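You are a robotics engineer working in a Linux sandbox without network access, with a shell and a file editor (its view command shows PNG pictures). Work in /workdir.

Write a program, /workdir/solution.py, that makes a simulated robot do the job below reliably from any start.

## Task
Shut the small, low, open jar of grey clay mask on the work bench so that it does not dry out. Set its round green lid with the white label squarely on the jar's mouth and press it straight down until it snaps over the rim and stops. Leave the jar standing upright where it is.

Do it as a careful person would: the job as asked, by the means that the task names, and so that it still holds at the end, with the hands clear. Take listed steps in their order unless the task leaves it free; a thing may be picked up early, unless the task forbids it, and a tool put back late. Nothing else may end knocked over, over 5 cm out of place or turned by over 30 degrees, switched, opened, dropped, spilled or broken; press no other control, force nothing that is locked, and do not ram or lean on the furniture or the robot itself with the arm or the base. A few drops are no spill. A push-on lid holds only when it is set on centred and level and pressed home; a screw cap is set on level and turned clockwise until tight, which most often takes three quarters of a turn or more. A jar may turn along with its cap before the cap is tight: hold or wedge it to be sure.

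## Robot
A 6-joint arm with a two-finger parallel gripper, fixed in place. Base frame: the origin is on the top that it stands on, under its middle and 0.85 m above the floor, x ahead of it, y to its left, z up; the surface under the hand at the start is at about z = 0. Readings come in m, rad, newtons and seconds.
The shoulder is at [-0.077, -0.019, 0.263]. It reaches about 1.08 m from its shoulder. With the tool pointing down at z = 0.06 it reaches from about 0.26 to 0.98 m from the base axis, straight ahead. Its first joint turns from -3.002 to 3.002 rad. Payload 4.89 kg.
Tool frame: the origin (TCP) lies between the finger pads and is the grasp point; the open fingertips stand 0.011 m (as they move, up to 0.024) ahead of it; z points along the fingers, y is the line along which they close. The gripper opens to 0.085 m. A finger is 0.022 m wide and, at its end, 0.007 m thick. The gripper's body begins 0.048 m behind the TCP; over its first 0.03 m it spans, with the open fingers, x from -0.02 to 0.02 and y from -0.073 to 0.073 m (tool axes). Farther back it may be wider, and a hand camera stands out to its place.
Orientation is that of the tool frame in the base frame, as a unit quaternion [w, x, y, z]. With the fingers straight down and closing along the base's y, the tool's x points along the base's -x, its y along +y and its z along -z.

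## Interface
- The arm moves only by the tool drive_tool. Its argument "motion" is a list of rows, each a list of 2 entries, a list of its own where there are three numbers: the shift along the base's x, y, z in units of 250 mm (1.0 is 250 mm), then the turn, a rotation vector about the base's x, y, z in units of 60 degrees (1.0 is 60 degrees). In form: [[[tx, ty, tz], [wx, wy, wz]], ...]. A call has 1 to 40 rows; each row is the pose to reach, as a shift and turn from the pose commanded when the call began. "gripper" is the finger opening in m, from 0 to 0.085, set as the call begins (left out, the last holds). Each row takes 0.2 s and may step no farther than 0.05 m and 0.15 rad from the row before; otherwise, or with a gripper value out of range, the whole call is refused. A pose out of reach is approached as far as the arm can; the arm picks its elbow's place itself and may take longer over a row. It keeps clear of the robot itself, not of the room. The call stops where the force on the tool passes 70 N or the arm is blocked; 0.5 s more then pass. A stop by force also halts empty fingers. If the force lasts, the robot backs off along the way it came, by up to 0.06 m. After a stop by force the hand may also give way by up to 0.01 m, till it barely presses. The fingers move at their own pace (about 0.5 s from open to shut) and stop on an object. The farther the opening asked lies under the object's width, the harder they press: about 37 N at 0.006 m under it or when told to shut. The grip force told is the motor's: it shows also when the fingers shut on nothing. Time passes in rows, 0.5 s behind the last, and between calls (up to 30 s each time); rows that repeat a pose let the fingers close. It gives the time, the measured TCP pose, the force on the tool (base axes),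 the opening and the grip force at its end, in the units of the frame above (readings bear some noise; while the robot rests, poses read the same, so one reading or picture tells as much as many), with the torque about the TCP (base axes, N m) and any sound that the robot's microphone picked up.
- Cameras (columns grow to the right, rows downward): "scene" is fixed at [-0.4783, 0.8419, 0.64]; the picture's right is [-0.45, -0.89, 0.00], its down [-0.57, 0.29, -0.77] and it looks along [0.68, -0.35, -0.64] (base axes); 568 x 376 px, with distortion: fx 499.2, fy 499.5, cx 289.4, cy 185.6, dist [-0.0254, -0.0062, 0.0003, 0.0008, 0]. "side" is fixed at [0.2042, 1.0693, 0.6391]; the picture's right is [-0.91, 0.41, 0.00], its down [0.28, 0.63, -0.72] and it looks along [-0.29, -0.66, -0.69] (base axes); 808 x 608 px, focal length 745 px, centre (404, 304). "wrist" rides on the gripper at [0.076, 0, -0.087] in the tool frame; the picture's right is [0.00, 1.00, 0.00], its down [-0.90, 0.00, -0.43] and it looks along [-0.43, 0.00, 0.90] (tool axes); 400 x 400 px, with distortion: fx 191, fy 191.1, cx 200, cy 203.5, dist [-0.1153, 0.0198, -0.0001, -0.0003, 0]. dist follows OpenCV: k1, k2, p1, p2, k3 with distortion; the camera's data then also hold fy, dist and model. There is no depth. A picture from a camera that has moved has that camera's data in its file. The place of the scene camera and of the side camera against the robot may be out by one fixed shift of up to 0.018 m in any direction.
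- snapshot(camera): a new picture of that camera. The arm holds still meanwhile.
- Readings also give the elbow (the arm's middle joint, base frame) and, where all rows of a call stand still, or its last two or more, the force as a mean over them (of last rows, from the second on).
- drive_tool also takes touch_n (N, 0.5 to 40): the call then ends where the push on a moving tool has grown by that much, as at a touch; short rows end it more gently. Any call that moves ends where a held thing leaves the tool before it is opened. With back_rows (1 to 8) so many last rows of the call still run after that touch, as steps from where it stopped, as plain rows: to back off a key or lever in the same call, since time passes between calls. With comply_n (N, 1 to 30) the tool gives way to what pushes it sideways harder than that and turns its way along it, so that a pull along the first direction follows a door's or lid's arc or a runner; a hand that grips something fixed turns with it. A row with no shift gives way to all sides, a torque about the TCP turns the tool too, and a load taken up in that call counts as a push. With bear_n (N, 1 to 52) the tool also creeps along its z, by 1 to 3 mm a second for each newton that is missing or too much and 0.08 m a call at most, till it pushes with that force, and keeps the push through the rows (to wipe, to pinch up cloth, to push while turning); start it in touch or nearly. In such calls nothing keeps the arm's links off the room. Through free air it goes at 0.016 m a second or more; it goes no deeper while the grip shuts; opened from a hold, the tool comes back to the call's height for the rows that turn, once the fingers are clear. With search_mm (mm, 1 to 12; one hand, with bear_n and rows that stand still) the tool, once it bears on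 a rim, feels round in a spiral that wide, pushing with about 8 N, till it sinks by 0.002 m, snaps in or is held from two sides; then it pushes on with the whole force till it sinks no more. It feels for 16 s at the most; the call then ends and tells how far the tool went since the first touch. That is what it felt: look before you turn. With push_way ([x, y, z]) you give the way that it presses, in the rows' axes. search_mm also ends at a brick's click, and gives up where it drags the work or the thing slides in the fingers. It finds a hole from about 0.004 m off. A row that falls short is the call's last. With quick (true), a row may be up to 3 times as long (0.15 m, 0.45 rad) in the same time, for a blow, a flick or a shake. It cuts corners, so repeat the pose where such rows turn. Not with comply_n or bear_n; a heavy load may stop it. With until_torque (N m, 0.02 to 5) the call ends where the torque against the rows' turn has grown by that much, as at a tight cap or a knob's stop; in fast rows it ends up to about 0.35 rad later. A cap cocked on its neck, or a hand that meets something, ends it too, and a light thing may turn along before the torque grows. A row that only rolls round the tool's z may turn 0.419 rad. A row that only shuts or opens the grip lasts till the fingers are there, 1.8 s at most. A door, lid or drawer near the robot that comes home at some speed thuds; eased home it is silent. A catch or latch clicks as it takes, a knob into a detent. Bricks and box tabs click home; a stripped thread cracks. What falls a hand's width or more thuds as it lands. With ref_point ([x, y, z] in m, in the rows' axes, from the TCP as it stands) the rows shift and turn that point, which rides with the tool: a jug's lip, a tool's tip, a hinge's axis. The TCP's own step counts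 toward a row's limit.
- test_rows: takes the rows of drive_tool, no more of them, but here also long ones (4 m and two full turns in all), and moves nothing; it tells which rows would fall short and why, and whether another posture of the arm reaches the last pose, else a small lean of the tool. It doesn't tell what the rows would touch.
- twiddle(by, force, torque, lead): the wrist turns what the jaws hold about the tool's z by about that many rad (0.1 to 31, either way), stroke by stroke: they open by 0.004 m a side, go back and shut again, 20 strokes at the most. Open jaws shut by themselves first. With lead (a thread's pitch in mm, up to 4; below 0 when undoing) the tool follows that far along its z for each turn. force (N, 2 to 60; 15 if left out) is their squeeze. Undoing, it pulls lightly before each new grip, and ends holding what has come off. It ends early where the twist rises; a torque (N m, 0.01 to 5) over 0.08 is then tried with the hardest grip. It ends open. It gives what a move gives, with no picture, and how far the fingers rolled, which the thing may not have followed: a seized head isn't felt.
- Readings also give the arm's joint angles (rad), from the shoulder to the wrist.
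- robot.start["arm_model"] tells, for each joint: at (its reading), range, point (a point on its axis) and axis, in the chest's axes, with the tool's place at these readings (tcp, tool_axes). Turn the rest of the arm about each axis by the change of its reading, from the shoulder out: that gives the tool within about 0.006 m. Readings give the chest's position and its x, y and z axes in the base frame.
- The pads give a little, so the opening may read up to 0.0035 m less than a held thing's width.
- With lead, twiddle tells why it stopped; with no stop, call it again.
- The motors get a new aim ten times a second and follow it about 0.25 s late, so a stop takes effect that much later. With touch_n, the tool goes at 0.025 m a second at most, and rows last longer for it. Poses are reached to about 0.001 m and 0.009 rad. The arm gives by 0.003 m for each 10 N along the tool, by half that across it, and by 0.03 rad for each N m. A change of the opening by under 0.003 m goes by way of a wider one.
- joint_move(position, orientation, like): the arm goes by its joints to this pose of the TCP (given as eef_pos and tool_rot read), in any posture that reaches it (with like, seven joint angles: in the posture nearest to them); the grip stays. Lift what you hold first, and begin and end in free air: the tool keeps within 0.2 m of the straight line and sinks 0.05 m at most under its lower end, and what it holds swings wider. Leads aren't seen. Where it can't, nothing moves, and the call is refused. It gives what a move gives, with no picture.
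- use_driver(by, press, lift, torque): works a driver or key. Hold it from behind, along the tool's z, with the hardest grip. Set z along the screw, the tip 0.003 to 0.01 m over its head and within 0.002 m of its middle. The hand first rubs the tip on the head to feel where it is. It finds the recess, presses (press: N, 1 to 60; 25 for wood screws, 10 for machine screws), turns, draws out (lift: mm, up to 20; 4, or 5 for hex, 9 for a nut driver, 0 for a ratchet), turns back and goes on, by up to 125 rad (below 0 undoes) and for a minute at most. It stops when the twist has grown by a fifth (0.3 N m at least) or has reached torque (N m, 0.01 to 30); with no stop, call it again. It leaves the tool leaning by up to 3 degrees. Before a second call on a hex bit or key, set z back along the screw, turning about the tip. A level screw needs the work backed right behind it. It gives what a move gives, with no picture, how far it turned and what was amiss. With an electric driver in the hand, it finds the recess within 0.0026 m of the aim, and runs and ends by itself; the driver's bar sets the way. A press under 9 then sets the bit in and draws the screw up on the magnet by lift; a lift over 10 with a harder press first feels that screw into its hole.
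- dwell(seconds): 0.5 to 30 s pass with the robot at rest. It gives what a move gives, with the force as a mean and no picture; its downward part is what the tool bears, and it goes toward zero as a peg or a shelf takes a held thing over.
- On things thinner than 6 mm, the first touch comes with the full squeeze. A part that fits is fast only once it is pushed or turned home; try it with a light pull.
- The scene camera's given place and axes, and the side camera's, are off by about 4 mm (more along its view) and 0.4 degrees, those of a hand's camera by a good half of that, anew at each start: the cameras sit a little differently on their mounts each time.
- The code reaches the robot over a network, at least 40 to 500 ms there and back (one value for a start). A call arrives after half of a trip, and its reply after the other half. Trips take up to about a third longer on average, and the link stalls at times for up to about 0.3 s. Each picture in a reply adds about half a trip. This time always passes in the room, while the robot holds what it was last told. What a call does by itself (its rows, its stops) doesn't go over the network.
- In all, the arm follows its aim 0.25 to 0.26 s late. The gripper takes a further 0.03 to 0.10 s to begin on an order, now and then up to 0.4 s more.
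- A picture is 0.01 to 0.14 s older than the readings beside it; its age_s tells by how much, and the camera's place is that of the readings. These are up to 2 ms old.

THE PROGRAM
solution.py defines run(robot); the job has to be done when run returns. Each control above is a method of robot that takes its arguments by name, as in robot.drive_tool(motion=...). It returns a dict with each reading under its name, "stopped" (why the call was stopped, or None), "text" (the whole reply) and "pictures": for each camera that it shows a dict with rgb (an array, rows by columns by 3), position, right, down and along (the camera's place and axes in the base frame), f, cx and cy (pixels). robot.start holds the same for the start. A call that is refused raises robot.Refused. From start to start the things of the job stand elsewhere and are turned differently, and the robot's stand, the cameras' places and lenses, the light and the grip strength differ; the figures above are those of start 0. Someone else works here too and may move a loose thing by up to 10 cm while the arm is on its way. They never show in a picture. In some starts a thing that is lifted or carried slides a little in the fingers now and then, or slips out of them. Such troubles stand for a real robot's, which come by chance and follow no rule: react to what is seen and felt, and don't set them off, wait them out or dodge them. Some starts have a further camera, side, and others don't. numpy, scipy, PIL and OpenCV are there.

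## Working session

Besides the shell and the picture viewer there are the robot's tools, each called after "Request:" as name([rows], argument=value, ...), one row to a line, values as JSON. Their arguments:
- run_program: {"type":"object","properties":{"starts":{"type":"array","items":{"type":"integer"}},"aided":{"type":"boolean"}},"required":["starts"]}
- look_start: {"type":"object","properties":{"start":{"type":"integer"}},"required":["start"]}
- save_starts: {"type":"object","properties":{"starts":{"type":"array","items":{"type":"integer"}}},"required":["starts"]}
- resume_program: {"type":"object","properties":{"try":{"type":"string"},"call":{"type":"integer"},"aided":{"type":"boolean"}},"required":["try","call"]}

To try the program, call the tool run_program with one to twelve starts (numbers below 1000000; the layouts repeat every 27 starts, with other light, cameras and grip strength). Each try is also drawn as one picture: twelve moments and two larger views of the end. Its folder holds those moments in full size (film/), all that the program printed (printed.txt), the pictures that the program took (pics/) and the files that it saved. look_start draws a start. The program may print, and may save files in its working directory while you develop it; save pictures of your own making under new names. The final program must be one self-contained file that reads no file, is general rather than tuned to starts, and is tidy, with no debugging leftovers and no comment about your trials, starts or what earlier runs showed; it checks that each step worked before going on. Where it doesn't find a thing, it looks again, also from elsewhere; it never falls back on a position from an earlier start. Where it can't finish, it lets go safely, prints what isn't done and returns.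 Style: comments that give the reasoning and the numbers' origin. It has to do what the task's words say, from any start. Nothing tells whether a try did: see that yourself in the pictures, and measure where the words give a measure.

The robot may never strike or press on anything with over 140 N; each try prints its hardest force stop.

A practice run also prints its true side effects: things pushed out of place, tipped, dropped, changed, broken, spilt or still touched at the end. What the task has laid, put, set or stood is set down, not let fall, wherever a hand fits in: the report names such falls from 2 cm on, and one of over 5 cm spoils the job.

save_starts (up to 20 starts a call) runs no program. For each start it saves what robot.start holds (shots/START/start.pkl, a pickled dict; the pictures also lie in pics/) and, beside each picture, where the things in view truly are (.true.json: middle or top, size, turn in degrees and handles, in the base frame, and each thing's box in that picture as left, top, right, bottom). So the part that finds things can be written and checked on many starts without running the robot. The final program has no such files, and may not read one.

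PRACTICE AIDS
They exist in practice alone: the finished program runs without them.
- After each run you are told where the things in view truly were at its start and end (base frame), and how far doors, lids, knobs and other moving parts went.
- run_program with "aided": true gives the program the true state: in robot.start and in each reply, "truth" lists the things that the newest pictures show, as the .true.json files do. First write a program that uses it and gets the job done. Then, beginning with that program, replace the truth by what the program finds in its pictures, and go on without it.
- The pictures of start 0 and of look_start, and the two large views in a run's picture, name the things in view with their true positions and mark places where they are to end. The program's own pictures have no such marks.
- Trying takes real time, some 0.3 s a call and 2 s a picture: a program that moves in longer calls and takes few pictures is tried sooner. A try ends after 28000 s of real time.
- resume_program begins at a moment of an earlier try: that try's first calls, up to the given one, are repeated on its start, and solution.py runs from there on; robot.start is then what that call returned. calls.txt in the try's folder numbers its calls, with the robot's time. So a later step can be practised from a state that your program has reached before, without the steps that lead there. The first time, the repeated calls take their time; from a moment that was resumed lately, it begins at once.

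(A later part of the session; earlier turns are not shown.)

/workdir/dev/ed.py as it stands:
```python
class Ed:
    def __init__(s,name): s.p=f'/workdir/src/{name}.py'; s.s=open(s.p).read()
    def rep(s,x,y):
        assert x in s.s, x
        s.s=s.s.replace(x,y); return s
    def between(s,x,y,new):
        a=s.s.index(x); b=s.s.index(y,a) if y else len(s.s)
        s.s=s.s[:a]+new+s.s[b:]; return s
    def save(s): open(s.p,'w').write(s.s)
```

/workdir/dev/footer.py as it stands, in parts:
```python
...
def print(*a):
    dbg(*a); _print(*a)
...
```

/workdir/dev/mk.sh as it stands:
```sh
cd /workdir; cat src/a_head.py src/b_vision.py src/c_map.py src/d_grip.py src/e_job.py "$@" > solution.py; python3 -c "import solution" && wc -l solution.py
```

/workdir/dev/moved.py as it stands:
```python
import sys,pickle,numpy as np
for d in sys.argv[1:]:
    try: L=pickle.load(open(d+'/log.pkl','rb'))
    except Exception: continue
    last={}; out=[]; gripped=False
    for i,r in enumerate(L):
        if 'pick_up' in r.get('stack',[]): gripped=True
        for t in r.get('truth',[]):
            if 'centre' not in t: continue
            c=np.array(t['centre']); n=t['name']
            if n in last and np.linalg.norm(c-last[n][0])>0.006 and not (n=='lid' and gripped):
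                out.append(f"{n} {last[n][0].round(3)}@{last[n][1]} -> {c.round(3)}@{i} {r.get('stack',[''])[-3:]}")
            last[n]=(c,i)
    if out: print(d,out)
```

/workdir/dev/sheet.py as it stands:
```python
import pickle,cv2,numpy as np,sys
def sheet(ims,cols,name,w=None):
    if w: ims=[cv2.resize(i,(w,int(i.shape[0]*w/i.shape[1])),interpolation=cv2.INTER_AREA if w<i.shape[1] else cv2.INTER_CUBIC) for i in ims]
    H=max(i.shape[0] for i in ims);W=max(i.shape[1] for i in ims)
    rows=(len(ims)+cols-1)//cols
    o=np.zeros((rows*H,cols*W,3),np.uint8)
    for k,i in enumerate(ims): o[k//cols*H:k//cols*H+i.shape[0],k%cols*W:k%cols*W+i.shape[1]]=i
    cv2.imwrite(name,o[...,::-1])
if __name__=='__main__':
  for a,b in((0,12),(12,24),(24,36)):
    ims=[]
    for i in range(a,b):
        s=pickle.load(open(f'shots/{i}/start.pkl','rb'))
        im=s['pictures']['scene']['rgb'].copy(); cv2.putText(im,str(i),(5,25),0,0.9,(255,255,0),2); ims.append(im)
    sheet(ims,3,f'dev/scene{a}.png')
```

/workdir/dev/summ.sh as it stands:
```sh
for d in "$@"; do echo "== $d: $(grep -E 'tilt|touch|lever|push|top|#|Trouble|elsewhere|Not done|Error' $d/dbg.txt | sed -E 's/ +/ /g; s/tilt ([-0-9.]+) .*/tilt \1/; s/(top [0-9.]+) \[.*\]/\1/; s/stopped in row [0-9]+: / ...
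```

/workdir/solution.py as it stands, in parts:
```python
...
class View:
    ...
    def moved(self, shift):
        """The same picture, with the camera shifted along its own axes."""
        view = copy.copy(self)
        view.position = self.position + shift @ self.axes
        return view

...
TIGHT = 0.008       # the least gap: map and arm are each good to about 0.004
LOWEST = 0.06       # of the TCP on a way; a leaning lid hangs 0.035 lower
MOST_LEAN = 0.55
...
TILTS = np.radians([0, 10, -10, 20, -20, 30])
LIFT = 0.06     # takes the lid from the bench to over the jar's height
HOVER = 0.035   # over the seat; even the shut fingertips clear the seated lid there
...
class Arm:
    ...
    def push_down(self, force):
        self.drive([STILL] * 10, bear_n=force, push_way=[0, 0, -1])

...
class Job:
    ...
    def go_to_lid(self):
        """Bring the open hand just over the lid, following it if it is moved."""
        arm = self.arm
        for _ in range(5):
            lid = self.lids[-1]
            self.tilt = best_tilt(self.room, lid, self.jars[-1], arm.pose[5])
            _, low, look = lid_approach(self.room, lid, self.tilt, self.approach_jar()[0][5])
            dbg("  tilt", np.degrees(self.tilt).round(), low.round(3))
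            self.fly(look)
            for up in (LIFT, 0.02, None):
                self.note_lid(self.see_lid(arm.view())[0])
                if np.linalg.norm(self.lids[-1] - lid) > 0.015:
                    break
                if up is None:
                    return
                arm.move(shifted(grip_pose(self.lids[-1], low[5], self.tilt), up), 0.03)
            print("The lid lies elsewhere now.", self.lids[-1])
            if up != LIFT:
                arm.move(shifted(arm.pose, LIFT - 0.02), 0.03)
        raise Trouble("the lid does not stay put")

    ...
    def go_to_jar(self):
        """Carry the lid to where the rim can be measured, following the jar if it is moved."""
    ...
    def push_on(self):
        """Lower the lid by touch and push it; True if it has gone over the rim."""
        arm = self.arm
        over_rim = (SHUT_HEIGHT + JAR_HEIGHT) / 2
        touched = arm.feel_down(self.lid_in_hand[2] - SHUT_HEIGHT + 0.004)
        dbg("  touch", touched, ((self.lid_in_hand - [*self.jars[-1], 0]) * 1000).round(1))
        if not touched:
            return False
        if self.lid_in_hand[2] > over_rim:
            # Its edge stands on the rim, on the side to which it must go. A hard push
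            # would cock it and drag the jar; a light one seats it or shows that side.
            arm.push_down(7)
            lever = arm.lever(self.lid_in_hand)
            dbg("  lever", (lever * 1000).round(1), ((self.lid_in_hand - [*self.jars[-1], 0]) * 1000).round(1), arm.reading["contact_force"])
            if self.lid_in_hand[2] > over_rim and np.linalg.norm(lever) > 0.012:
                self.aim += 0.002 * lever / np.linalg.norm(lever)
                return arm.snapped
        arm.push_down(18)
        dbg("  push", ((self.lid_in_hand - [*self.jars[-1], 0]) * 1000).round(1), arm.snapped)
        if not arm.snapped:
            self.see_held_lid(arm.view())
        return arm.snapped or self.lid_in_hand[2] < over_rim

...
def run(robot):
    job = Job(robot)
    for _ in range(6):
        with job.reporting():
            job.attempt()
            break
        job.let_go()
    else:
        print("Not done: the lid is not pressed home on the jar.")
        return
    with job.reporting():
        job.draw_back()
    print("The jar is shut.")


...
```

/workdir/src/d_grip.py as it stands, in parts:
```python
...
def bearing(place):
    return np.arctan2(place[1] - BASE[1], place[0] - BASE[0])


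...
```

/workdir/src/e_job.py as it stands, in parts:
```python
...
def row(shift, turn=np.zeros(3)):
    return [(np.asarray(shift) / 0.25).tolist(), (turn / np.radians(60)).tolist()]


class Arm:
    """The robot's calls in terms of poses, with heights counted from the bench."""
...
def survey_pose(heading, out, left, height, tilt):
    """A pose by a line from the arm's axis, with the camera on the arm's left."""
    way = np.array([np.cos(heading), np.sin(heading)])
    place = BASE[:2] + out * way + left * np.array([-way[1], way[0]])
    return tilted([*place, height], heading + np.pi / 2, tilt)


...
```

```bash
cd /workdir && cat > /tmp/e3.py <<'EOF'
import sys,re; sys.path.insert(0,'dev')
from ed import Ed
e=Ed('e_job')
e.rep("arm.push_down(7)","arm.push_down(10)")
e.rep("self.aim += 0.002 * lever / np.linalg.norm(lever)","# The lid finds its seat from about 0.001 off.\n                self.aim += 0.0012 * lever / np.linalg.norm(lever)")
e.rep('''        for _ in range(5):
            self.go_to_jar()''','''        for _ in range(6):
            self.go_to_jar()''')
e.save()
Ed('c_map').rep("LOWEST = 0.06       # of the TCP on a way; a leaning lid hangs 0.035 lower","LOWEST = 0.08       # of the TCP on a way, so that the lid clears the jar wherever it is put").save()
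Ed('d_grip').rep("LIFT = 0.06 ","LIFT = 0.065").save()
s=open('dev/moved.py').read()
s=s.replace("if 'centre' not in t: continue","if 'centre' not in t or t['centre'][2]>0.5: continue")
open('dev/moved.py','w').write(s)
EOF
python3 /tmp/e3.py && sh dev/mk.sh dev/footer.py; grep -n "LIFT =" solution.py
```

```text
1133 solution.py
541:LIFT = 0.065    # takes the lid from the bench to over the jar's height
```

Request:
run_program(starts=[1001,1002,1003,1004,1005,1006,1007,1008,1009,1010,1011,1012], aided=true)

```text
start 1001: the program ran to its end; ended at 128 s after 69 calls; force stops 0; side effects: none; picture: runs/014_start1001/film.png
truly, at the start (base frame, m): clay mask jar middle [0.142, 0.624, 0.025], turned 42.0 degrees; open refill pouch middle [0.25, 0.52, 0.126], turned 82.0 degrees; spray nozzle middle [0.24, 0.702, 0.27], turned to 90.0 degrees (shut 0.0, open 90.0); measuring jug middle [0.29, 0.33, 0.073], turned -120.0 degrees; trigger middle [0.24, 0.716, 0.238], turned to -0.0 degrees (shut 0.0, open 19.0); spray head middle [0.24, 0.749, 0.149], turned -90.0 degrees; vial cap middle [0.331, 0.65, 0.054], turned -90.0 degrees; spray bottle middle [0.24, 0.75, 0.119], turned -90.0 degrees; oil vial middle [0.331, 0.65, 0.029], turned -90.0 degrees; plastic tumbler middle [0.47, 0.47, 0.046], turned -90.0 degrees
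truly, at the end (base frame, m): clay mask jar middle [0.142, 0.626, 0.025], turned 42.0 degrees; spray nozzle middle [0.24, 0.702, 0.27], turned to 90.0 degrees (shut 0.0, open 90.0); trigger middle [0.24, 0.716, 0.238], turned to -0.0 degrees (shut 0.0, open 19.0); spray head middle [0.24, 0.749, 0.149], turned -90.0 degrees; lid middle [0.142, 0.626, 0.048], turned -118.0 degrees; spray bottle middle [0.24, 0.75, 0.119], turned -90.0 degrees; open refill pouch middle [0.25, 0.52, 0.126], turned 82.0 degrees; vial cap middle [0.331, 0.65, 0.054], turned -90.0 degrees; oil vial middle [0.331, 0.65, 0.029], turned -90.0 degrees; scouring sponge middle [0.21, 0.95, 0.015]; middle bench drawer middle [0.072, 0.58, -0.138], slid to 0.0 (shut 0.0, open 0.34); funnel middle [0.4, 0.87, 0.063], turned -90.0 degrees; measuring jug middle [0.29, 0.33, 0.073], turned -120.0 degrees
truly, parts that move: spray nozzle turns from 0 (shut) to 90 (open) degrees: 90 at the start, 90 to 90 on the way, 90 at the end; trigger turns from 0 (shut) to 19 (open) degrees: -0 at the start, -0 to -0 on the way, -0 at the end; shower gel bottle flip lid turns from 0 (shut) to 150 (open) degrees: -0 at the start, -0 to -0 on the way, -0 at the end; junior shampoo bottle flip lid turns from 0 (shut) to 150 (open) degrees: -0 at the start, -0 to -0 on the way, -0 at the end; middle bench drawer slides from 0 (shut) to 340 (open) mm: 0 at the start, 0 to 0 on the way, 0 at the end; left bench drawer slides from 0 (shut) to 340 (open) mm: 0 at the start, 0 to 0 on the way, 0 at the end
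The jar is shut.

start 1002: the program ran to its end; ended at 113 s after 71 calls; force stops 0; side effects: none; picture: runs/014_start1002/film.png
truly, at the start (base frame, m): clay mask jar middle [0.109, 0.501, 0.025], turned 65.0 degrees; lid middle [0.02, 0.82, 0.005], turned -90.0 degrees; spray nozzle middle [0.24, 0.752, 0.27], turned to 90.0 degrees (shut 0.0, open 90.0); trigger middle [0.24, 0.766, 0.238], turned to -0.0 degrees (shut 0.0, open 19.0); open refill pouch middle [0.25, 0.57, 0.126], turned 82.0 degrees
truly, at the end (base frame, m): clay mask jar middle [0.108, 0.502, 0.025], turned 64.0 degrees; lid middle [0.108, 0.502, 0.048], turned -90.0 degrees; open refill pouch middle [0.25, 0.57, 0.126], turned 82.0 degrees; measuring jug middle [0.29, 0.38, 0.073], turned -120.0 degrees; spray nozzle middle [0.24, 0.752, 0.27], turned to 90.0 degrees (shut 0.0, open 90.0); trigger middle [0.24, 0.766, 0.238], turned to -0.0 degrees (shut 0.0, open 19.0); spray head middle [0.24, 0.799, 0.149], turned -90.0 degrees; spray bottle middle [0.24, 0.8, 0.119], turned -90.0 degrees
truly, parts that move: spray nozzle turns from 0 (shut) to 90 (open) degrees: 90 at the start, 90 to 90 on the way, 90 at the end; trigger turns from 0 (shut) to 19 (open) degrees: -0 at the start, -0 to -0 on the way, -0 at the end; shower gel bottle flip lid turns from 0 (shut) to 150 (open) degrees: -0 at the start, -0 to -0 on the way, -0 at the end; junior shampoo bottle flip lid turns from 0 (shut) to 150 (open) degrees: -0 at the start, -0 to -0 on the way, -0 at the end
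The jar is shut.

start 1003: the program ran to its end; ended at 120 s after 85 calls; force stops 0; side effects: none; picture: runs/014_start1003/film.png
truly, at the start (base frame, m): clay mask jar middle [-0.009, 0.555, 0.025], turned -155.0 degrees; open refill pouch middle [0.25, 0.62, 0.126], turned 82.0 degrees; spray nozzle middle [0.24, 0.802, 0.27], turned to 90.0 degrees (shut 0.0, open 90.0); trigger middle [0.24, 0.816, 0.238], turned to -0.0 degrees (shut 0.0, open 19.0); spray head middle [0.24, 0.849, 0.149], turned -90.0 degrees; lid middle [0.02, 0.87, 0.005], turned -90.0 degrees; spray bottle middle [0.24, 0.85, 0.119], turned -90.0 degrees; middle bench drawer middle [0.072, 0.68, -0.138], slid to 0.0 (shut 0.0, open 0.34); measuring jug middle [0.29, 0.43, 0.073], turned -120.0 degrees
truly, at the end (base frame, m): clay mask jar middle [-0.01, 0.556, 0.025], turned -155.0 degrees; lid middle [-0.01, 0.556, 0.048], turned -62.0 degrees; open refill pouch middle [0.25, 0.62, 0.126], turned 82.0 degrees; spray nozzle middle [0.24, 0.802, 0.27], turned to 90.0 degrees (shut 0.0, open 90.0); trigger middle [0.24, 0.816, 0.238], turned to -0.0 degrees (shut 0.0, open 19.0); measuring jug middle [0.29, 0.43, 0.073], turned -120.0 degrees; spray head middle [0.24, 0.849, 0.149], turned -90.0 degrees; middle bench drawer middle [0.072, 0.68, -0.138], slid to 0.0 (shut 0.0, open 0.34); spray bottle middle [0.24, 0.85, 0.119], turned -90.0 degrees
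truly, parts that move: spray nozzle turns from 0 (shut) to 90 (open) degrees: 90 at the start, 90 to 90 on the way, 90 at the end; trigger turns from 0 (shut) to 19 (open) degrees: -0 at the start, -0 to -0 on the way, -0 at the end; middle bench drawer slides from 0 (shut) to 340 (open) mm: 0 at the start, 0 to 0 on the way, 0 at the end; left bench drawer slides from 0 (shut) to 340 (open) mm: 0 at the start, 0 to 0 on the way, 0 at the end
Trouble: the lid has slipped out of the fingers.
The jar is shut.

start 1004: the program ran to its end; ended at 123 s after 79 calls; force stops 0; side effects: none; picture: runs/014_start1004/film.png
truly, at the start (base frame, m): clay mask jar middle [0.048, 0.501, 0.025], turned -177.0 degrees
truly, at the end (base frame, m): clay mask jar middle [0.048, 0.501, 0.025], turned -177.0 degrees; lid middle [0.048, 0.501, 0.048], turned -91.0 degrees; open refill pouch middle [0.25, 0.57, 0.126], turned 82.0 degrees; spray nozzle middle [0.24, 0.752, 0.27], turned to 90.0 degrees (shut 0.0, open 90.0); measuring jug middle [0.29, 0.38, 0.073], turned -120.0 degrees; trigger middle [0.24, 0.766, 0.238], turned to -0.0 degrees (shut 0.0, open 19.0); spray head middle [0.24, 0.799, 0.149], turned -90.0 degrees; spray bottle middle [0.24, 0.8, 0.119], turned -90.0 degrees; middle bench drawer middle [0.072, 0.63, -0.138], slid to 0.0 (shut 0.0, open 0.34); vial cap middle [0.369, 0.7, 0.054], turned -90.0 degrees; oil vial middle [0.369, 0.7, 0.029], turned -90.0 degrees
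truly, parts that move: spray nozzle turns from 0 (shut) to 90 (open) degrees: 90 at the start, 90 to 90 on the way, 90 at the end; trigger turns from 0 (shut) to 19 (open) degrees: -0 at the start, -0 to -0 on the way, -0 at the end; shower gel bottle flip lid turns from 0 (shut) to 150 (open) degrees: -0 at the start, -0 to -0 on the way, -0 at the end; junior shampoo bottle flip lid turns from 0 (shut) to 150 (open) degrees: -0 at the start, -0 to -0 on the way, -0 at the end; middle bench drawer slides from 0 (shut) to 340 (open) mm: 0 at the start, 0 to 0 on the way, 0 at the end; right bench drawer slides from 0 (shut) to 340 (open) mm: 0 at the start, 0 to 0 on the way, 0 at the end
The jar is shut.

start 1005: the program ran to its end; ended at 128 s after 84 calls; force stops 0; side effects: none; picture: runs/014_start1005/film.png
truly, at the start (base frame, m): clay mask jar middle [0.118, 0.579, 0.025], turned 123.0 degrees; lid middle [0.02, 0.82, 0.005], turned -90.0 degrees
truly, at the end (base frame, m): clay mask jar middle [0.118, 0.578, 0.025], turned 123.0 degrees; lid middle [0.118, 0.578, 0.048], turned -90.0 degrees; open refill pouch middle [0.25, 0.57, 0.126], turned 82.0 degrees; spray nozzle middle [0.24, 0.752, 0.27], turned to 90.0 degrees (shut 0.0, open 90.0); trigger middle [0.24, 0.767, 0.238], turned to -0.0 degrees (shut 0.0, open 19.0); spray head middle [0.24, 0.8, 0.149], turned -90.0 degrees; spray bottle middle [0.24, 0.8, 0.119], turned -90.0 degrees; measuring jug middle [0.29, 0.38, 0.073], turned -120.0 degrees; plastic tumbler middle [0.47, 0.52, 0.046], turned -90.0 degrees
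truly, parts that move: spray nozzle turns from 0 (shut) to 90 (open) degrees: 90 at the start, 90 to 90 on the way, 90 at the end; trigger turns from 0 (shut) to 19 (open) degrees: -0 at the start, -0 to -0 on the way, -0 at the end; shower gel bottle flip lid turns from 0 (shut) to 150 (open) degrees: -0 at the start, -0 to -0 on the way, -0 at the end; junior shampoo bottle flip lid turns from 0 (shut) to 150 (open) degrees: -0 at the start, -0 to -0 on the way, -0 at the end
The jar is shut.

start 1006: the program ran to its end; ended at 122 s after 71 calls; force stops 0; side effects: none; picture: runs/014_start1006/film.png
truly, at the start (base frame, m): clay mask jar middle [0.752, 0.051, 0.025], turned -52.0 degrees
truly, at the end (base frame, m): clay mask jar middle [0.753, 0.05, 0.025], turned -53.0 degrees; lid middle [0.753, 0.05, 0.048], turned 170.0 degrees; spray head middle [0.599, -0.24, 0.149], turned 180.0 degrees; scouring sponge middle [0.8, -0.21, 0.015]; trigger middle [0.566, -0.24, 0.238], turned to -0.0 degrees (shut 0.0, open 19.0); spray nozzle middle [0.552, -0.24, 0.27], turned to 90.0 degrees (shut 0.0, open 90.0); spray bottle middle [0.6, -0.24, 0.119], turned 180.0 degrees; left bench drawer middle [0.957, -0.072, -0.138], slid to 0.0 (shut 0.0, open 0.34)
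truly, parts that move: spray nozzle turns from 0 (shut) to 90 (open) degrees: 90 at the start, 90 to 90 on the way, 90 at the end; trigger turns from 0 (shut) to 19 (open) degrees: -0 at the start, -0 to -0 on the way, -0 at the end; middle bench drawer slides from 0 (shut) to 340 (open) mm: 0 at the start, 0 to 0 on the way, 0 at the end; left bench drawer slides from 0 (shut) to 340 (open) mm: 0 at the start, 0 to 0 on the way, 0 at the end
The jar is shut.

start 1007: the program ran to its end; ended at 34 s after 24 calls; force stops 0; side effects: none; picture: runs/014_start1007/film.png
truly, at the start (base frame, m): clay mask jar middle [0.128, 0.467, 0.025], turned 40.0 degrees; measuring jug middle [0.29, 0.38, 0.073], turned -120.0 degrees; open refill pouch middle [0.25, 0.57, 0.126], turned 82.0 degrees; plastic tumbler middle [0.47, 0.52, 0.046], turned -90.0 degrees; spray nozzle middle [0.24, 0.752, 0.27], turned to 90.0 degrees (shut 0.0, open 90.0); trigger middle [0.24, 0.767, 0.238], turned to -0.0 degrees (shut 0.0, open 19.0); bottle brush middle [0.175, 0.05, 0.032], turned -88.0 degrees; washing up bowl middle [0.4, 0.05, 0.075], turned -90.0 degrees; spray head middle [0.24, 0.8, 0.149], turned -90.0 degrees
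truly, at the end (base frame, m): clay mask jar middle [0.128, 0.467, 0.025], turned 40.0 degrees; measuring jug middle [0.29, 0.38, 0.073], turned -120.0 degrees; open refill pouch middle [0.25, 0.57, 0.126], turned 82.0 degrees; spray nozzle middle [0.24, 0.752, 0.27], turned to 90.0 degrees (shut 0.0, open 90.0); bottle brush middle [0.175, 0.05, 0.032], turned -88.0 degrees; plastic tumbler middle [0.47, 0.52, 0.046], turned -90.0 degrees; trigger middle [0.24, 0.767, 0.238], turned to -0.0 degrees (shut 0.0, open 19.0); washing up bowl middle [0.4, 0.05, 0.075], turned -90.0 degrees
truly, parts that move: spray nozzle turns from 0 (shut) to 90 (open) degrees: 90 at the start, 90 to 90 on the way, 90 at the end; trigger turns from 0 (shut) to 19 (open) degrees: -0 at the start, -0 to -0 on the way, -0 at the end
Trouble: the arm fell short of a pose.
Trouble: the arm fell short of a pose.
Trouble: the arm fell short of a pose.
Trouble: the arm fell short of a pose.
Trouble: the arm fell short of a pose.
Trouble: the arm fell short of a pose.
Not done: the lid is not pressed home on the jar.

start 1008: the program ran to its end; ended at 171 s after 94 calls; force stops 0; side effects: none; picture: runs/014_start1008/film.png
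truly, at the start (base frame, m): clay mask jar middle [0.371, 0.641, 0.025], turned -134.0 degrees; spray nozzle middle [0.24, 0.702, 0.27], turned to 90.0 degrees (shut 0.0, open 90.0); trigger middle [0.24, 0.716, 0.238], turned to -0.0 degrees (shut 0.0, open 19.0); spray head middle [0.24, 0.749, 0.149], turned -90.0 degrees; lid middle [0.02, 0.77, 0.005], turned -90.0 degrees; spray bottle middle [0.24, 0.75, 0.119], turned -90.0 degrees; open refill pouch middle [0.25, 0.52, 0.126], turned 82.0 degrees; middle bench drawer middle [0.072, 0.58, -0.138], slid to 0.0 (shut 0.0, open 0.34)
truly, at the end (base frame, m): clay mask jar middle [0.372, 0.642, 0.025], turned -134.0 degrees; lid middle [0.372, 0.642, 0.048], turned 40.0 degrees; spray bottle middle [0.24, 0.75, 0.119], turned -90.0 degrees; open refill pouch middle [0.25, 0.52, 0.126], turned 82.0 degrees; trigger middle [0.24, 0.716, 0.238], turned to -0.0 degrees (shut 0.0, open 19.0); vial cap middle [0.555, 0.65, 0.054], turned -90.0 degrees; oil vial middle [0.555, 0.65, 0.029], turned -90.0 degrees; spray nozzle middle [0.24, 0.702, 0.27], turned to 90.0 degrees (shut 0.0, open 90.0); spray head middle [0.24, 0.749, 0.149], turned -90.0 degrees; plastic tumbler middle [0.47, 0.47, 0.046], turned -90.0 degrees; funnel middle [0.402, 0.87, 0.063], turned -90.0 degrees; measuring jug middle [0.29, 0.33, 0.073], turned -120.0 degrees; scouring sponge middle [0.21, 0.95, 0.015]; soap dish middle [0.53, 0.97, 0.012], turned -90.0 degrees; middle bench drawer middle [0.072, 0.58, -0.138], slid to 0.0 (shut 0.0, open 0.34)
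truly, parts that move: spray nozzle turns from 0 (shut) to 90 (open) degrees: 90 at the start, 90 to 90 on the way, 90 at the end; trigger turns from 0 (shut) to 19 (open) degrees: -0 at the start, -0 to -0 on the way, -0 at the end; middle bench drawer slides from 0 (shut) to 340 (open) mm: 0 at the start, 0 to 0 on the way, 0 at the end; shower gel bottle flip lid turns from 0 (shut) to 150 (open) degrees: -0 at the start, -0 to -0 on the way, -0 at the end; junior shampoo bottle flip lid turns from 0 (shut) to 150 (open) degrees: -0 at the start, -0 to -0 on the way, -0 at the end; soap dispenser pump slides from 0 (shut) to 13 (open) mm: -0 at the start, -0 to -0 on the way, -0 at the end
Trouble: the lid has slipped out of the fingers.
The jar is shut.

start 1009: the program ran to its end; ended at 116 s after 74 calls; force stops 0; side effects: none; picture: runs/014_start1009/film.png
truly, at the start (base frame, m): clay mask jar middle [0.379, 0.522, 0.025], turned 78.0 degrees; open refill pouch middle [0.25, 0.52, 0.126], turned 82.0 degrees; spray nozzle middle [0.24, 0.702, 0.27], turned to 90.0 degrees (shut 0.0, open 90.0); trigger middle [0.24, 0.716, 0.238], turned to -0.0 degrees (shut 0.0, open 19.0); spray head middle [0.24, 0.749, 0.149], turned -90.0 degrees; lid middle [0.02, 0.77, 0.005], turned -90.0 degrees; measuring jug middle [0.29, 0.33, 0.073], turned -120.0 degrees
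truly, at the end (base frame, m): clay mask jar middle [0.381, 0.523, 0.025], turned 79.0 degrees; lid middle [0.381, 0.523, 0.048], turned -90.0 degrees; open refill pouch middle [0.25, 0.52, 0.126], turned 82.0 degrees; plastic tumbler middle [0.47, 0.47, 0.046], turned -90.0 degrees; measuring jug middle [0.29, 0.33, 0.073], turned -120.0 degrees; vial cap middle [0.557, 0.65, 0.054], turned -90.0 degrees; oil vial middle [0.557, 0.65, 0.029], turned -90.0 degrees; trigger middle [0.24, 0.716, 0.238], turned to -0.0 degrees (shut 0.0, open 19.0); spray nozzle middle [0.24, 0.702, 0.27], turned to 90.0 degrees (shut 0.0, open 90.0); spray bottle middle [0.24, 0.75, 0.119], turned -90.0 degrees; spray head middle [0.24, 0.749, 0.149], turned -90.0 degrees; funnel middle [0.4, 0.87, 0.063], turned -90.0 degrees; middle bench drawer middle [0.072, 0.58, -0.138], slid to 0.0 (shut 0.0, open 0.34)
truly, parts that move: spray nozzle turns from 0 (shut) to 90 (open) degrees: 90 at the start, 90 to 90 on the way, 90 at the end; trigger turns from 0 (shut) to 19 (open) degrees: -0 at the start, -0 to -0 on the way, -0 at the end; shower gel bottle flip lid turns from 0 (shut) to 150 (open) degrees: -0 at the start, -0 to -0 on the way, -0 at the end; junior shampoo bottle flip lid turns from 0 (shut) to 150 (open) degrees: -0 at the start, -0 to -0 on the way, -0 at the end; middle bench drawer slides from 0 (shut) to 340 (open) mm: 0 at the start, 0 to 0 on the way, 0 at the end
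The jar is shut.

start 1010: the program ran to its end; ended at 113 s after 71 calls; force stops 0; side effects: none; picture: runs/014_start1010/film.png
truly, at the start (base frame, m): clay mask jar middle [0.107, 0.713, 0.025], turned -141.0 degrees; measuring jug middle [0.29, 0.38, 0.073], turned -120.0 degrees; washing up bowl middle [0.4, 0.05, 0.075], turned -90.0 degrees; open refill pouch middle [0.25, 0.57, 0.126], turned 82.0 degrees; plastic tumbler middle [0.47, 0.52, 0.046], turned -90.0 degrees; bottle brush middle [0.175, 0.05, 0.032], turned -88.0 degrees; vial cap middle [0.42, 0.646, 0.054], turned -90.0 degrees; oil vial middle [0.42, 0.646, 0.029], turned -90.0 degrees
truly, at the end (base frame, m): clay mask jar middle [0.106, 0.714, 0.025], turned -141.0 degrees; spray nozzle middle [0.24, 0.752, 0.27], turned to 90.0 degrees (shut 0.0, open 90.0); spray head middle [0.24, 0.799, 0.149], turned -90.0 degrees; lid middle [0.106, 0.714, 0.048], turned -122.0 degrees; spray bottle middle [0.24, 0.8, 0.119], turned -90.0 degrees; open refill pouch middle [0.25, 0.57, 0.126], turned 82.0 degrees; scouring sponge middle [0.21, 1.0, 0.015]; vial cap middle [0.42, 0.646, 0.054], turned -90.0 degrees; middle bench drawer middle [0.072, 0.63, -0.138], slid to 0.0 (shut 0.0, open 0.34); oil vial middle [0.42, 0.646, 0.029], turned -90.0 degrees; funnel middle [0.4, 0.92, 0.063], turned -90.0 degrees; measuring jug middle [0.29, 0.38, 0.073], turned -120.0 degrees
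truly, parts that move: spray nozzle turns from 0 (shut) to 90 (open) degrees: 90 at the start, 90 to 90 on the way, 90 at the end; trigger turns from 0 (shut) to 19 (open) degrees: -0 at the start, -0 to -0 on the way, -0 at the end; shower gel bottle flip lid turns from 0 (shut) to 150 (open) degrees: -0 at the start, -0 to -0 on the way, -0 at the end; junior shampoo bottle flip lid turns from 0 (shut) to 150 (open) degrees: -0 at the start, -0 to -0 on the way, -0 at the end; middle bench drawer slides from 0 (shut) to 340 (open) mm: 0 at the start, 0 to 0 on the way, 0 at the end; left bench drawer slides from 0 (shut) to 340 (open) mm: 0 at the start, 0 to 0 on the way, 0 at the end
The jar is shut.

start 1011: the program ran to its end; ended at 118 s after 71 calls; force stops 0; side effects: none; picture: runs/014_start1011/film.png
truly, at the start (base frame, m): clay mask jar middle [0.159, 0.637, 0.025], turned -111.0 degrees; measuring jug middle [0.29, 0.43, 0.073], turned -120.0 degrees; washing up bowl middle [0.4, 0.1, 0.075], turned -90.0 degrees; open refill pouch middle [0.25, 0.62, 0.126], turned 82.0 degrees; plastic tumbler middle [0.47, 0.57, 0.046], turned -90.0 degrees; bottle brush middle [0.175, 0.1, 0.032], turned -88.0 degrees; mouthwash bottle middle [0.52, 0.64, 0.599], turned -89.0 degrees
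truly, at the end (base frame, m): clay mask jar middle [0.158, 0.64, 0.025], turned -111.0 degrees; open refill pouch middle [0.25, 0.62, 0.126], turned 82.0 degrees; lid middle [0.158, 0.64, 0.048], turned -92.0 degrees; spray nozzle middle [0.24, 0.802, 0.27], turned to 90.0 degrees (shut 0.0, open 90.0); trigger middle [0.24, 0.817, 0.238], turned to -0.0 degrees (shut 0.0, open 19.0); spray head middle [0.24, 0.85, 0.149], turned -90.0 degrees; spray bottle middle [0.24, 0.85, 0.119], turned -90.0 degrees; measuring jug middle [0.29, 0.43, 0.073], turned -120.0 degrees; vial cap middle [0.42, 0.689, 0.054], turned -90.0 degrees; oil vial middle [0.42, 0.689, 0.029], turned -90.0 degrees; middle bench drawer middle [0.071, 0.68, -0.138], slid to 0.0 (shut 0.0, open 0.34); plastic tumbler middle [0.47, 0.57, 0.046], turned -90.0 degrees
truly, parts that move: spray nozzle turns from 0 (shut) to 90 (open) degrees: 90 at the start, 90 to 90 on the way, 90 at the end; trigger turns from 0 (shut) to 19 (open) degrees: -0 at the start, -0 to -0 on the way, -0 at the end; shower gel bottle flip lid turns from 0 (shut) to 150 (open) degrees: -0 at the start, -0 to -0 on the way, -0 at the end; middle bench drawer slides from 0 (shut) to 340 (open) mm: 0 at the start, 0 to 0 on the way, 0 at the end
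The jar is shut.

start 1012: the program ran to its end; ended at 104 s after 71 calls; force stops 0; side effects: none; picture: runs/014_start1012/film.png
truly, at the start (base frame, m): clay mask jar middle [0.115, 0.48, 0.025], turned 160.0 degrees
truly, at the end (base frame, m): clay mask jar middle [0.115, 0.481, 0.025], turned 160.0 degrees; lid middle [0.115, 0.481, 0.048], turned -108.0 degrees; open refill pouch middle [0.25, 0.57, 0.126], turned 82.0 degrees; measuring jug middle [0.29, 0.38, 0.073], turned -120.0 degrees; spray nozzle middle [0.24, 0.752, 0.27], turned to 90.0 degrees (shut 0.0, open 90.0); trigger middle [0.24, 0.766, 0.238], turned to -0.0 degrees (shut 0.0, open 19.0); spray head middle [0.24, 0.799, 0.149], turned -90.0 degrees; spray bottle middle [0.24, 0.8, 0.119], turned -90.0 degrees; plastic tumbler middle [0.47, 0.52, 0.046], turned -90.0 degrees
truly, parts that move: spray nozzle turns from 0 (shut) to 90 (open) degrees: 90 at the start, 90 to 90 on the way, 90 at the end; trigger turns from 0 (shut) to 19 (open) degrees: -0 at the start, -0 to -0 on the way, -0 at the end; shower gel bottle flip lid turns from 0 (shut) to 150 (open) degrees: -0 at the start, -0 to -0 on the way, -0 at the end; junior shampoo bottle flip lid turns from 0 (shut) to 150 (open) degrees: -0 at the start, -0 to -0 on the way, -0 at the end
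The jar is shut.
```

```bash
cd /workdir && sh dev/summ.sh runs/014_*; python3 dev/moved.py runs/014_*
```

```text
== runs/014_start1001:  34 tilt -20.0| 55 touch True [-0.5 0.6 44.6]| 56 # 56 snap None| 56 push [-0.5 1.1 43.1] True| 64 top 0.052 True|
== runs/014_start1002:  33 tilt 0.0| 56 touch True [-0.7 0.2 48. ]| 57 # 57 snap None| 57 lever [-15.6 2.9] [-0.6 0. 42.6] [1.7, 0.0, 7.2]| 58 push [-0.5 0.3 42.5] True| 66 top 0.052 True|
== runs/014_start1003:  33 tilt 0.0| 46 # 46 None the held thing left the tool| 46 Trouble: the lid has slipped out of the fingers.| 51 tilt 0.0| 71 touch True [ 0.4 0.4 48.1]| 72 lever [-7. 5.9] [ 0.4 1.5 44. ] [1.1, -0.9, 10.1]| 73 # 73 snap None| 73 push [ 0.5 1.3 42.4] True| 80 top 0.0517 True|
== runs/014_start1004:  33 tilt 0.0| 53 touch True [ 0. 0.3 48.7]| 54 lever [ 4.4 -29. ] [ 0.4 0.5 48.5] [-0.9, -0.8, 8.8]| 64 touch True [-0.1 -1.1 49. ]| 65 lever [-31. 10.2] [ 0.1 -0.4 44.8] [1.3, 0.5, 4.0]| 66 # 66 snap None| 66 push [ 0.4 -0. 43.1] True| 74 top 0.0518 True|
== runs/014_start1005:  33 tilt 0.0| 55 touch True [ 0.8 0.8 48.8]| 56 lever [-30.8 -5.7] [ 0.4 0.9 48.3] [0.5, -0.5, 9.4]| 69 touch True [-0.3 0.2 48.9]| 70 # 70 snap None| 70 lever [ 7.1 -6.9] [-0.6 0.4 43.4] [-0.8, -0.1, 10.1]| 71 push [-0.6 0.6 43.3] True| 79 top 0.0521 True|
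== runs/014_start1006:  34 tilt 0.0| 57 touch True [ 1. -0.1 44.7]| 58 # 58 snap None| 58 push [ 2.5 -0.6 38.3] True| 66 top 0.0523 True|
== runs/014_start1007:  2 Trouble: the arm fell short of a pose.| 6 Trouble: the arm fell short of a pose.| 10 Trouble: the arm fell short of a pose.| 14 Trouble: the arm fell short of a pose.| 18 Trouble: the arm fell short of a pose.| 22 Trouble: the arm fell short of a pose.| 24 Not done: the lid is not pressed home on the jar.|
== runs/014_start1008:  33 tilt 0.0| 48 # 48 None the held thing left the tool| 48 Trouble: the lid has slipped out of the fingers.| 53 tilt 20.0| 79 touch True [ 0.4 0.3 50.9]| 80 # 80 snap None| 80 lever [-12.5 -19.4] [ 0.5 1.1 43.5] [-0.8, 1.5, 9.1]| 81 push [ 0.7 1.5 43.3] True| 89 top 0.0521 True|
== runs/014_start1009:  33 tilt 0.0| 59 touch True [ 0.1 -0.1 48.1]| 60 # 60 snap None| 60 lever [14.9 -8. ] [ 0.5 0.1 43.4] [-1.6, -0.5, 9.1]| 61 push [ 0.8 0.6 43. ] True| 69 top 0.052 True|
== runs/014_start1010:  34 tilt -10.0| 57 touch True [ 0.3 -0.3 44.6]| 58 # 58 snap None| 58 push [ 0.5 0.5 43.3] True| 66 top 0.0516 True|
== runs/014_start1011:  34 tilt -10.0| 56 touch True [-0.7 0.3 47.8]| 57 # 57 snap None| 57 lever [-7.7 15.8] [-0.4 0.9 42.8] [-0.7, -2.7, 10.2]| 58 push [-0.5 1.6 42.6] True| 66 top 0.052 True|
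== runs/014_start1012:  33 tilt 0.0| 57 touch True [-0.3 -0.5 44.4]| 58 # 58 snap None| 58 push [-0.1 0.3 43.4] True| 66 top 0.0519 True|
```

```bash
cd /workdir && python3 - <<'EOF'
import pickle,numpy as np
L=pickle.load(open('runs/014_start1007/log.pkl','rb'))
for r in L[:4]:
    print(r.get('call'), r['eef_pos'], r['tool_rot'], r['joint angles'], r.get('stopped'), r['elbow'])
    if 'args' in r: print(len(r['args'].get('motion',[])), np.round(r['args']['motion'][-1],3).tolist())
print(L[1]['text'][:900])
import glob
P=[]
for f in sorted(glob.glob('runs/01*/log.pkl'))+sorted(glob.glob('shots/*/start.pkl')):
    s=pickle.load(open(f,'rb')); s=s[0] if isinstance(s,list) else s
    p=np.array(s['eef_pos']); j=s['joint angles']
    P.append((np.hypot(p[0]-.06,p[1]),p[2],np.arctan2(p[1],p[0]-.06),j[1],j[-1],*s['tool_rot']))
P=np.array(P); print(P[P[:,0].argsort()][:12].round(2)); print(P.min(0).round(2),P.max(0).round(2))
EOF
```

```text
None [0.2206, 0.3742, 0.2758] [0.0, 0.0, 1.0, 0.0] [0.831, -0.169, 0.0, 2.171, 2.002, 1.571, 0.831] None [0.0076, -0.0483, 0.6841]
drive_tool [0.2094, 0.3479, 0.3288] [0.0, 0.0, 1.0, 0.001] [0.803, -0.3, 0.0, 2.124, 1.826, 1.571, 0.803] None [-0.0304, -0.0868, 0.6683]
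4 [[-0.063, -0.147, 0.297], [0.0, 0.0, -0.0]]
drive_tool [0.2096, 0.3481, 0.3289] [0.0, 0.0, 1.0, 0.0] [0.805, -0.298, 0.0, 2.122, 1.824, 1.571, 0.805] None [-0.0324, -0.0851, 0.6692]
2 [[-0.018, -0.042, 0.085], [-0.002, 0.0, -0.0]]
drive_tool [0.2096, 0.3481, 0.3289] [0.0, 0.0, 1.0, 0.0] [0.805, -0.298, 0.0, 2.124, 1.824, 1.571, 0.805] None [-0.0324, -0.0851, 0.6692]
4 [[0.0, 0.0, 0.0], [0.0, 0.0, 0.0]]
time: 2.5
eef_pos: [0.2094, 0.3479, 0.3288]
tool_rot: [0.0, 0.0, 1.0, 0.001]
contact_force: [0.0, -0.7, 0.0]
wrist_torque: [0.02, 0.0, 0.0]
opening: 0.0851
finger_force: 0.1
joint angles: [0.803, -0.3, 0.0, 2.124, 1.826, 1.571, 0.803]
elbow: [-0.0304, -0.0868, 0.6683]
out of reach, approached as far as the arm can: row 3 (row 3: the arm would meet the robot's body; short by 0.012 m and 0.0 rad)
joints allow a turn about the tool's z of: [2.094, -3.84]
chest position: [0.0, -0.0, 0.263]
chest axes: [[1.0, 0.0, 0.0], [0.0, 1.0, 0.0], [0.0, 0.0, 1.0]]
[[ 0.34  0.33  0.63 -0.42  0.22  0.    0.    1.    0.  ]
 [ 0.34  0.33  0.63 -0.42  0.22  0.    0.    1.    0.  ]
 [ 0.34  0.25  0.64 -0.34  0.23  0.    0.    1.    0.  ]
 [ 0.4   0.24  0.78 -0.14  0.44  0.    0.    1.    0.  ]
 [ 0.41  0.28  1.17 -0.17  0.83  0.    0.    1.    0.  ]
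 [ 0.41  0.23  0.85 -0.11  0.52  0.    0.    1.    0.  ]
 [ 0.41  0.23  0.85 -0.11  0.52  0.    0.    1.    0.  ]
 [ 0.43  0.24  1.56 -0.07  1.24  0.    0.    1.    0.  ]
 [ 0.43  0.24  1.56 -0.07  1.24  0.    0.    1.    0.  ]
 [ 0.43  0.29 -0.85 -0.12 -1.17  0.    0.    1.    0.  ]
 [ 0.43  0.33  0.89 -0.15  0.57  0.    0.    1.    0.  ]
 [ 0.43  0.29  0.79 -0.11  0.48  0.    0.    1.    0.  ]]
[ 0.34  0.23 -0.85 -0.42 -1.17 -0.    0.    1.   -0.  ] [0.66 0.33 2.27 0.45 2.03 0.   0.   1.   0.  ]
```

View /workdir/runs/014_start1007/film.png

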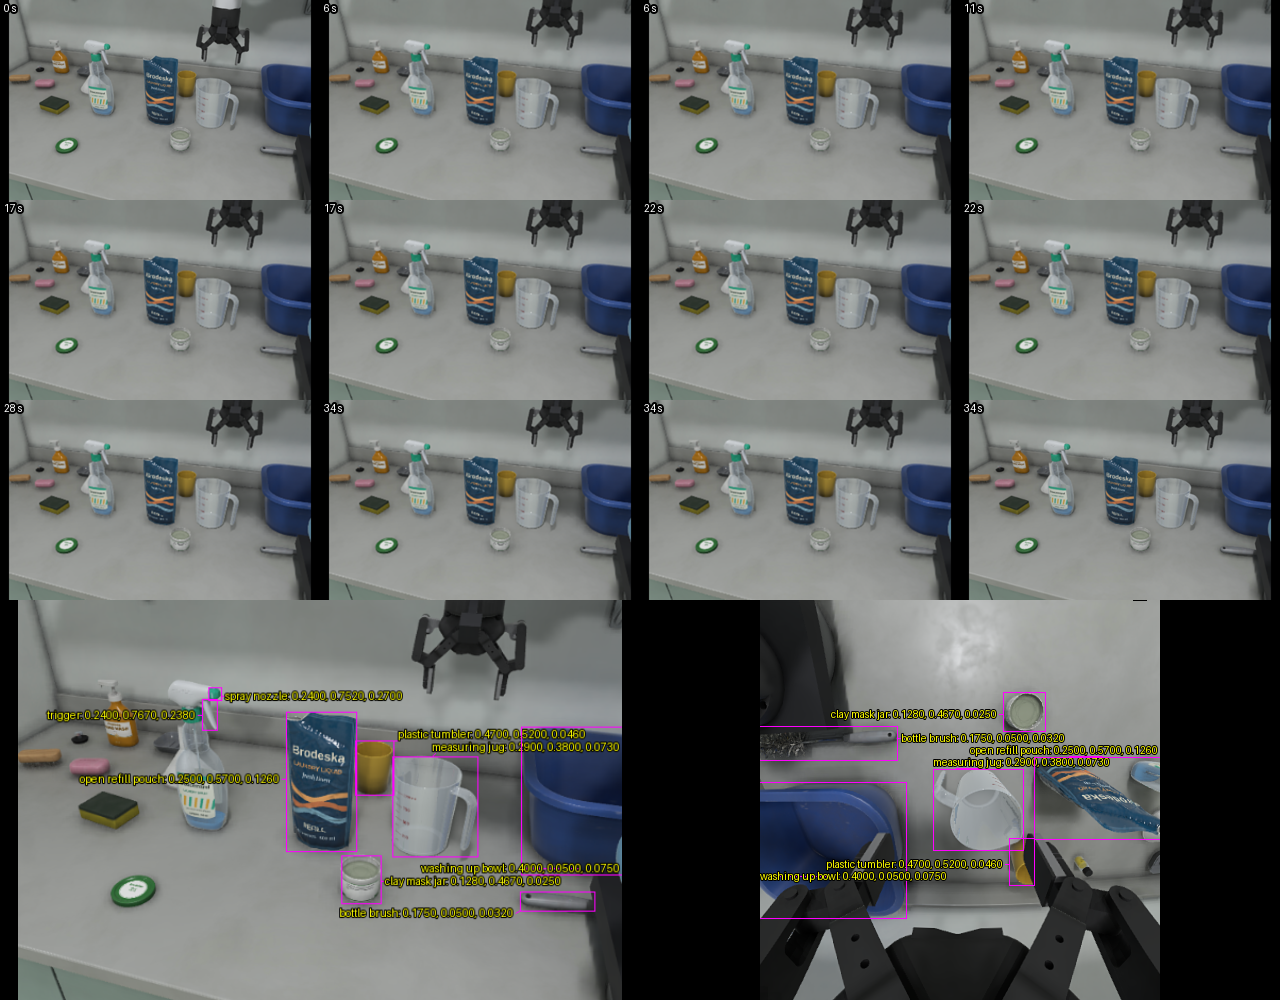

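```bash
cd /workdir && cat dev/body.py; grep -l "robot's body" runs/*/calls.txt runs/*/printed.txt 2>/dev/null; python3 - <<'EOF'
import pickle,glob,re
for f in sorted(glob.glob('runs/*/log.pkl')):
    try: L=pickle.load(open(f,'rb'))
    except: continue
    if not isinstance(L,list): continue
    for i,r in enumerate(L):
        if isinstance(r,dict) and 'out of reach' in r.get('text','') and '1007' not in f:
            print(f,i,r.get('stack',[''])[-3:],r['joint angles'],r['elbow'],re.search('out of reach.*',r['text']).group(0)[40:150])
s=pickle.load(open('shots/0/start.pkl','rb')); print(s['arm_model'])
EOF
```

```text
import sys; sys.path.insert(0,'dev')
from sheet import *
from mvs import View
from scipy.spatial.transform import Rotation as Rot
HAND=np.array([(0,s*y,z,r) for s in(-1,1) for y,z,r in((0.047,0.004,0.012),(0.049,-0.016,0.013),(0.055,-0.036,0.018),(0.053,-0.062,0.023),(0.025,-0.07,0.025))]
  +[(0,0,-z,0.041) for z in (0.10,0.125,0.15,0.175,0.2,0.225,0.25,0.265)]+[(0.078,0,-0.10,0.028),(0.05,0,-0.12,0.022)])
def spheres(p,R):
    a=R[:,2]; w3=p-0.242*a; d=w3[:2]-[0.06,0]; th=np.arctan2(d[1],d[0])-np.arcsin(0.134/np.hypot(*d))
    u=np.array([np.cos(th),np.sin(th),0]); n=np.array([-u[1],u[0],0]); e=np.cross(a,n); e/=np.linalg.norm(e)
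    w2=w3-0.1*e; w1=w2-0.127*n
    S=np.array([0.06,0,0.263])+0.007*n; r,h=(w1-S)@u,w1[2]-S[2]; D=np.hypot(r,h)
    ang=np.arctan2(h,r)+np.arccos((0.425**2+D*D-0.392**2)/(2*0.425*D)); el=S+0.425*(np.cos(ang)*u+[0,0,np.sin(ang)])
    C=[p+R@h[:3] for h in HAND]; rr=list(HAND[:,3])
    for A,B,k in((w3,w2-0.02*e,6),(w2,w1-0.02*n,7),(w1,el,14)):
        for t in np.linspace(0,1,k): C.append(A+(B-A)*t); rr.append(0.041)
    return np.array(C),np.array(rr),el
if __name__=='__main__':
  ims=[]
  for run,idx in(('004_start5',(18,21,20,24)),('003_start5',(25,26))):
    L=pickle.load(open(f'runs/{run}/log.pkl','rb'))
    for i in idx:
        last=[r for r in L[:i] if 'eef_pos' in r][-1]; v=View(list(L[i]['pictures'].values())[0])
        w,x,y,z=last['tool_rot']; C,rr,el=spheres(np.array(last['eef_pos']),Rot.from_quat([x,y,z,w]).as_matrix())
        print(el,last['elbow'])
        c=(C-v.pos)@v.axes.T; uv=cv2.projectPoints(c,np.zeros(3),np.zeros(3),v.K,v.dist)[0][:,0]
        k=2 if v.rgb.shape[0]<400 else 1.3
        im=cv2.resize((255*(v.rgb/255.)**0.6).astype(np.uint8),None,fx=k,fy=k,interpolation=cv2.INTER_CUBIC)
        for (a,b),r,z in zip(uv,rr,c[:,2]): cv2.circle(im,(int(a*k),int(b*k)),int(k*v.K[0,0]*r/z),(255,255,0),1)
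        cx=int(np.clip(uv[12,0]*k-280,0,im.shape[1]-560)); ims.append(im[:600,cx:cx+560])
  sheet(ims,3,'dev/w.png')
runs/007_start10/printed.txt
runs/006_start10/log.pkl 2 [''] [0.553, -0.456, 0.0, 2.098, 1.644, 1.569, 0.538] [-0.105, -0.0901, 0.6422] rm can: row 6 (row 6: the arm would meet the robot's body; short by 0.035 m and 0.0 rad)
runs/006_start10/log.pkl 4 [''] [0.553, -0.456, 0.0, 2.098, 1.644, 1.571, 0.538] [-0.105, -0.0901, 0.6422] rm can: row 1 (row 1: the arm would meet the robot's body; short by 0.006 m and 0.0 rad)
runs/006_start10/log.pkl 6 [''] [0.553, -0.456, 0.0, 2.098, 1.644, 1.571, 0.538] [-0.105, -0.0901, 0.6422] rm can: row 1 (row 1: the arm would meet the robot's body; short by 0.006 m and 0.0 rad)
runs/006_start10/log.pkl 8 [''] [0.553, -0.456, 0.0, 2.098, 1.644, 1.571, 0.538] [-0.105, -0.0901, 0.6422] rm can: row 1 (row 1: the arm would meet the robot's body; short by 0.004 m and 0.0 rad)
runs/006_start10/log.pkl 10 [''] [0.553, -0.456, 0.0, 2.098, 1.644, 1.571, 0.538] [-0.105, -0.0901, 0.6422] rm can: row 1 (row 1: the arm would meet the robot's body; short by 0.004 m and 0.0 rad)
runs/006_start10/log.pkl 12 [''] [0.553, -0.456, 0.0, 2.098, 1.644, 1.571, 0.538] [-0.105, -0.0901, 0.6422] rm can: row 1 (row 1: the arm would meet the robot's body; short by 0.004 m and 0.0 rad)
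runs/006_start10/log.pkl 14 [''] [0.553, -0.456, 0.0, 2.098, 1.644, 1.571, 0.538] [-0.105, -0.0901, 0.6422] rm can: row 1 (row 1: the arm would meet the robot's body; short by 0.004 m and 0.0 rad)
runs/006_start10/log.pkl 16 [''] [0.553, -0.456, 0.0, 2.098, 1.644, 1.571, 0.538] [-0.105, -0.0901, 0.6422] rm can: row 1 (row 1: the arm would meet the robot's body; short by 0.003 m and 0.0 rad)
runs/006_start10/log.pkl 18 [''] [0.553, -0.456, 0.0, 2.098, 1.644, 1.571, 0.538] [-0.105, -0.0901, 0.6422] rm can: row 1 (row 1: the arm would meet the robot's body; short by 0.004 m and 0.0 rad)
runs/006_start10/log.pkl 20 [''] [0.553, -0.456, 0.0, 2.098, 1.644, 1.571, 0.538] [-0.105, -0.0901, 0.6422] rm can: row 1 (row 1: the arm would meet the robot's body; short by 0.004 m and 0.017 rad)
runs/006_start10/log.pkl 22 [''] [0.553, -0.456, 0.0, 2.098, 1.644, 1.571, 0.538] [-0.105, -0.0901, 0.6422] rm can: row 1 (row 1: the arm would meet the robot's body; short by 0.004 m and 0.017 rad)
runs/006_start10/log.pkl 24 [''] [0.553, -0.456, 0.0, 2.098, 1.644, 1.571, 0.538] [-0.105, -0.0901, 0.6422] rm can: row 1 (row 1: the arm would meet the robot's body; short by 0.006 m and 0.017 rad)
runs/006_start10/log.pkl 26 [''] [0.553, -0.456, 0.0, 2.098, 1.644, 1.571, 0.538] [-0.105, -0.0901, 0.6422] rm can: row 1 (row 1: the arm would meet the robot's body; short by 0.005 m and 0.017 rad)
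runs/006_start10/log.pkl 28 [''] [0.553, -0.456, 0.0, 2.098, 1.644, 1.571, 0.538] [-0.105, -0.0901, 0.6422] rm can: row 1 (row 1: the arm would meet the robot's body; short by 0.004 m and 0.017 rad)
runs/009_start10/log.pkl 2 ['survey', 'move', 'drive'] [0.639, -0.356, 0.0, 2.094, 1.772, 1.593, 0.632] [-0.065, -0.0811, 0.6582] rm can: row 8 (row 8: the arm would meet the robot's body; short by 0.031 m and 0.017 rad)
{'at': [1.70798, -0.05201, 0.0, 2.01394, 1.95983, 1.56905, 1.70693], 'range': [[-2.96706, 2.96706], [-1.65806, 1.95477], [0.0, 0.0], [0.03491, 2.86234], [-1.15192, 4.76475], [-2.96706, 2.96706], [-3.05433, 3.05433]], 'point': [[0.06, 0.0, 0.0], [-0.0767, -0.0189, 0.0], [-0.0767, -0.0189, 0.0], [0.0561, -0.0228, 0.4245], [0.0065, 0.3362, 0.275], [-0.1193, 0.3188, 0.275], [-0.1331, 0.4176, 0.1748]], 'axis': [[0.0, 0.0, 1.0], [-0.9906, -0.1367, 0.0], [0.0, 0.0, 0.0], [-0.9906, -0.1367, 0.0], [0.9906, 0.1367, 0.0], [0.1367, -0.9906, 0.0021], [-0.0015, -0.0023, -1.0]], 'slides': [False, False, False, False, False, False, False], 'tcp': [-0.1333, 0.4173, 0.0328], 'tool_axes': [[-1.0, -0.0009, 0.0015], [-0.0009, 1.0, -0.0023], [-0.0015, -0.0023, -1.0]]}
```

```bash
cd /workdir && cat > dev/probe_body.py <<'EOF'


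def run(robot):
    import pickle
    arm = Arm(robot); out = []
    h0 = bearing(arm.place)
    for heading in np.arange(-0.6, 2.5, 0.2):
        for z in (0.08, 0.25, 0.35, 0.45):
            poses = [survey_pose(h, 0.55, 0, z, 0) for h in np.linspace(h0, heading, 6)[1:]] + [survey_pose(heading, o, 0, z, 0) for o in np.arange(0.50, 0.2, -0.01)]
            rows = [row(p[:3] - arm.place) for p in poses]
            r = robot.test_rows(motion=rows)
            out.append((heading, z, np.array(poses), r['text'], {k: v for k, v in r.items() if k != 'pictures'}))
    pickle.dump(out, open('probe.pkl', 'wb'))
    print(out[20][3][:600]); print(out[20][4].keys())
EOF
cat src/a_head.py src/b_vision.py src/c_map.py src/d_grip.py src/e_job.py dev/probe_body.py > solution.py
```

```text
(no output)
```

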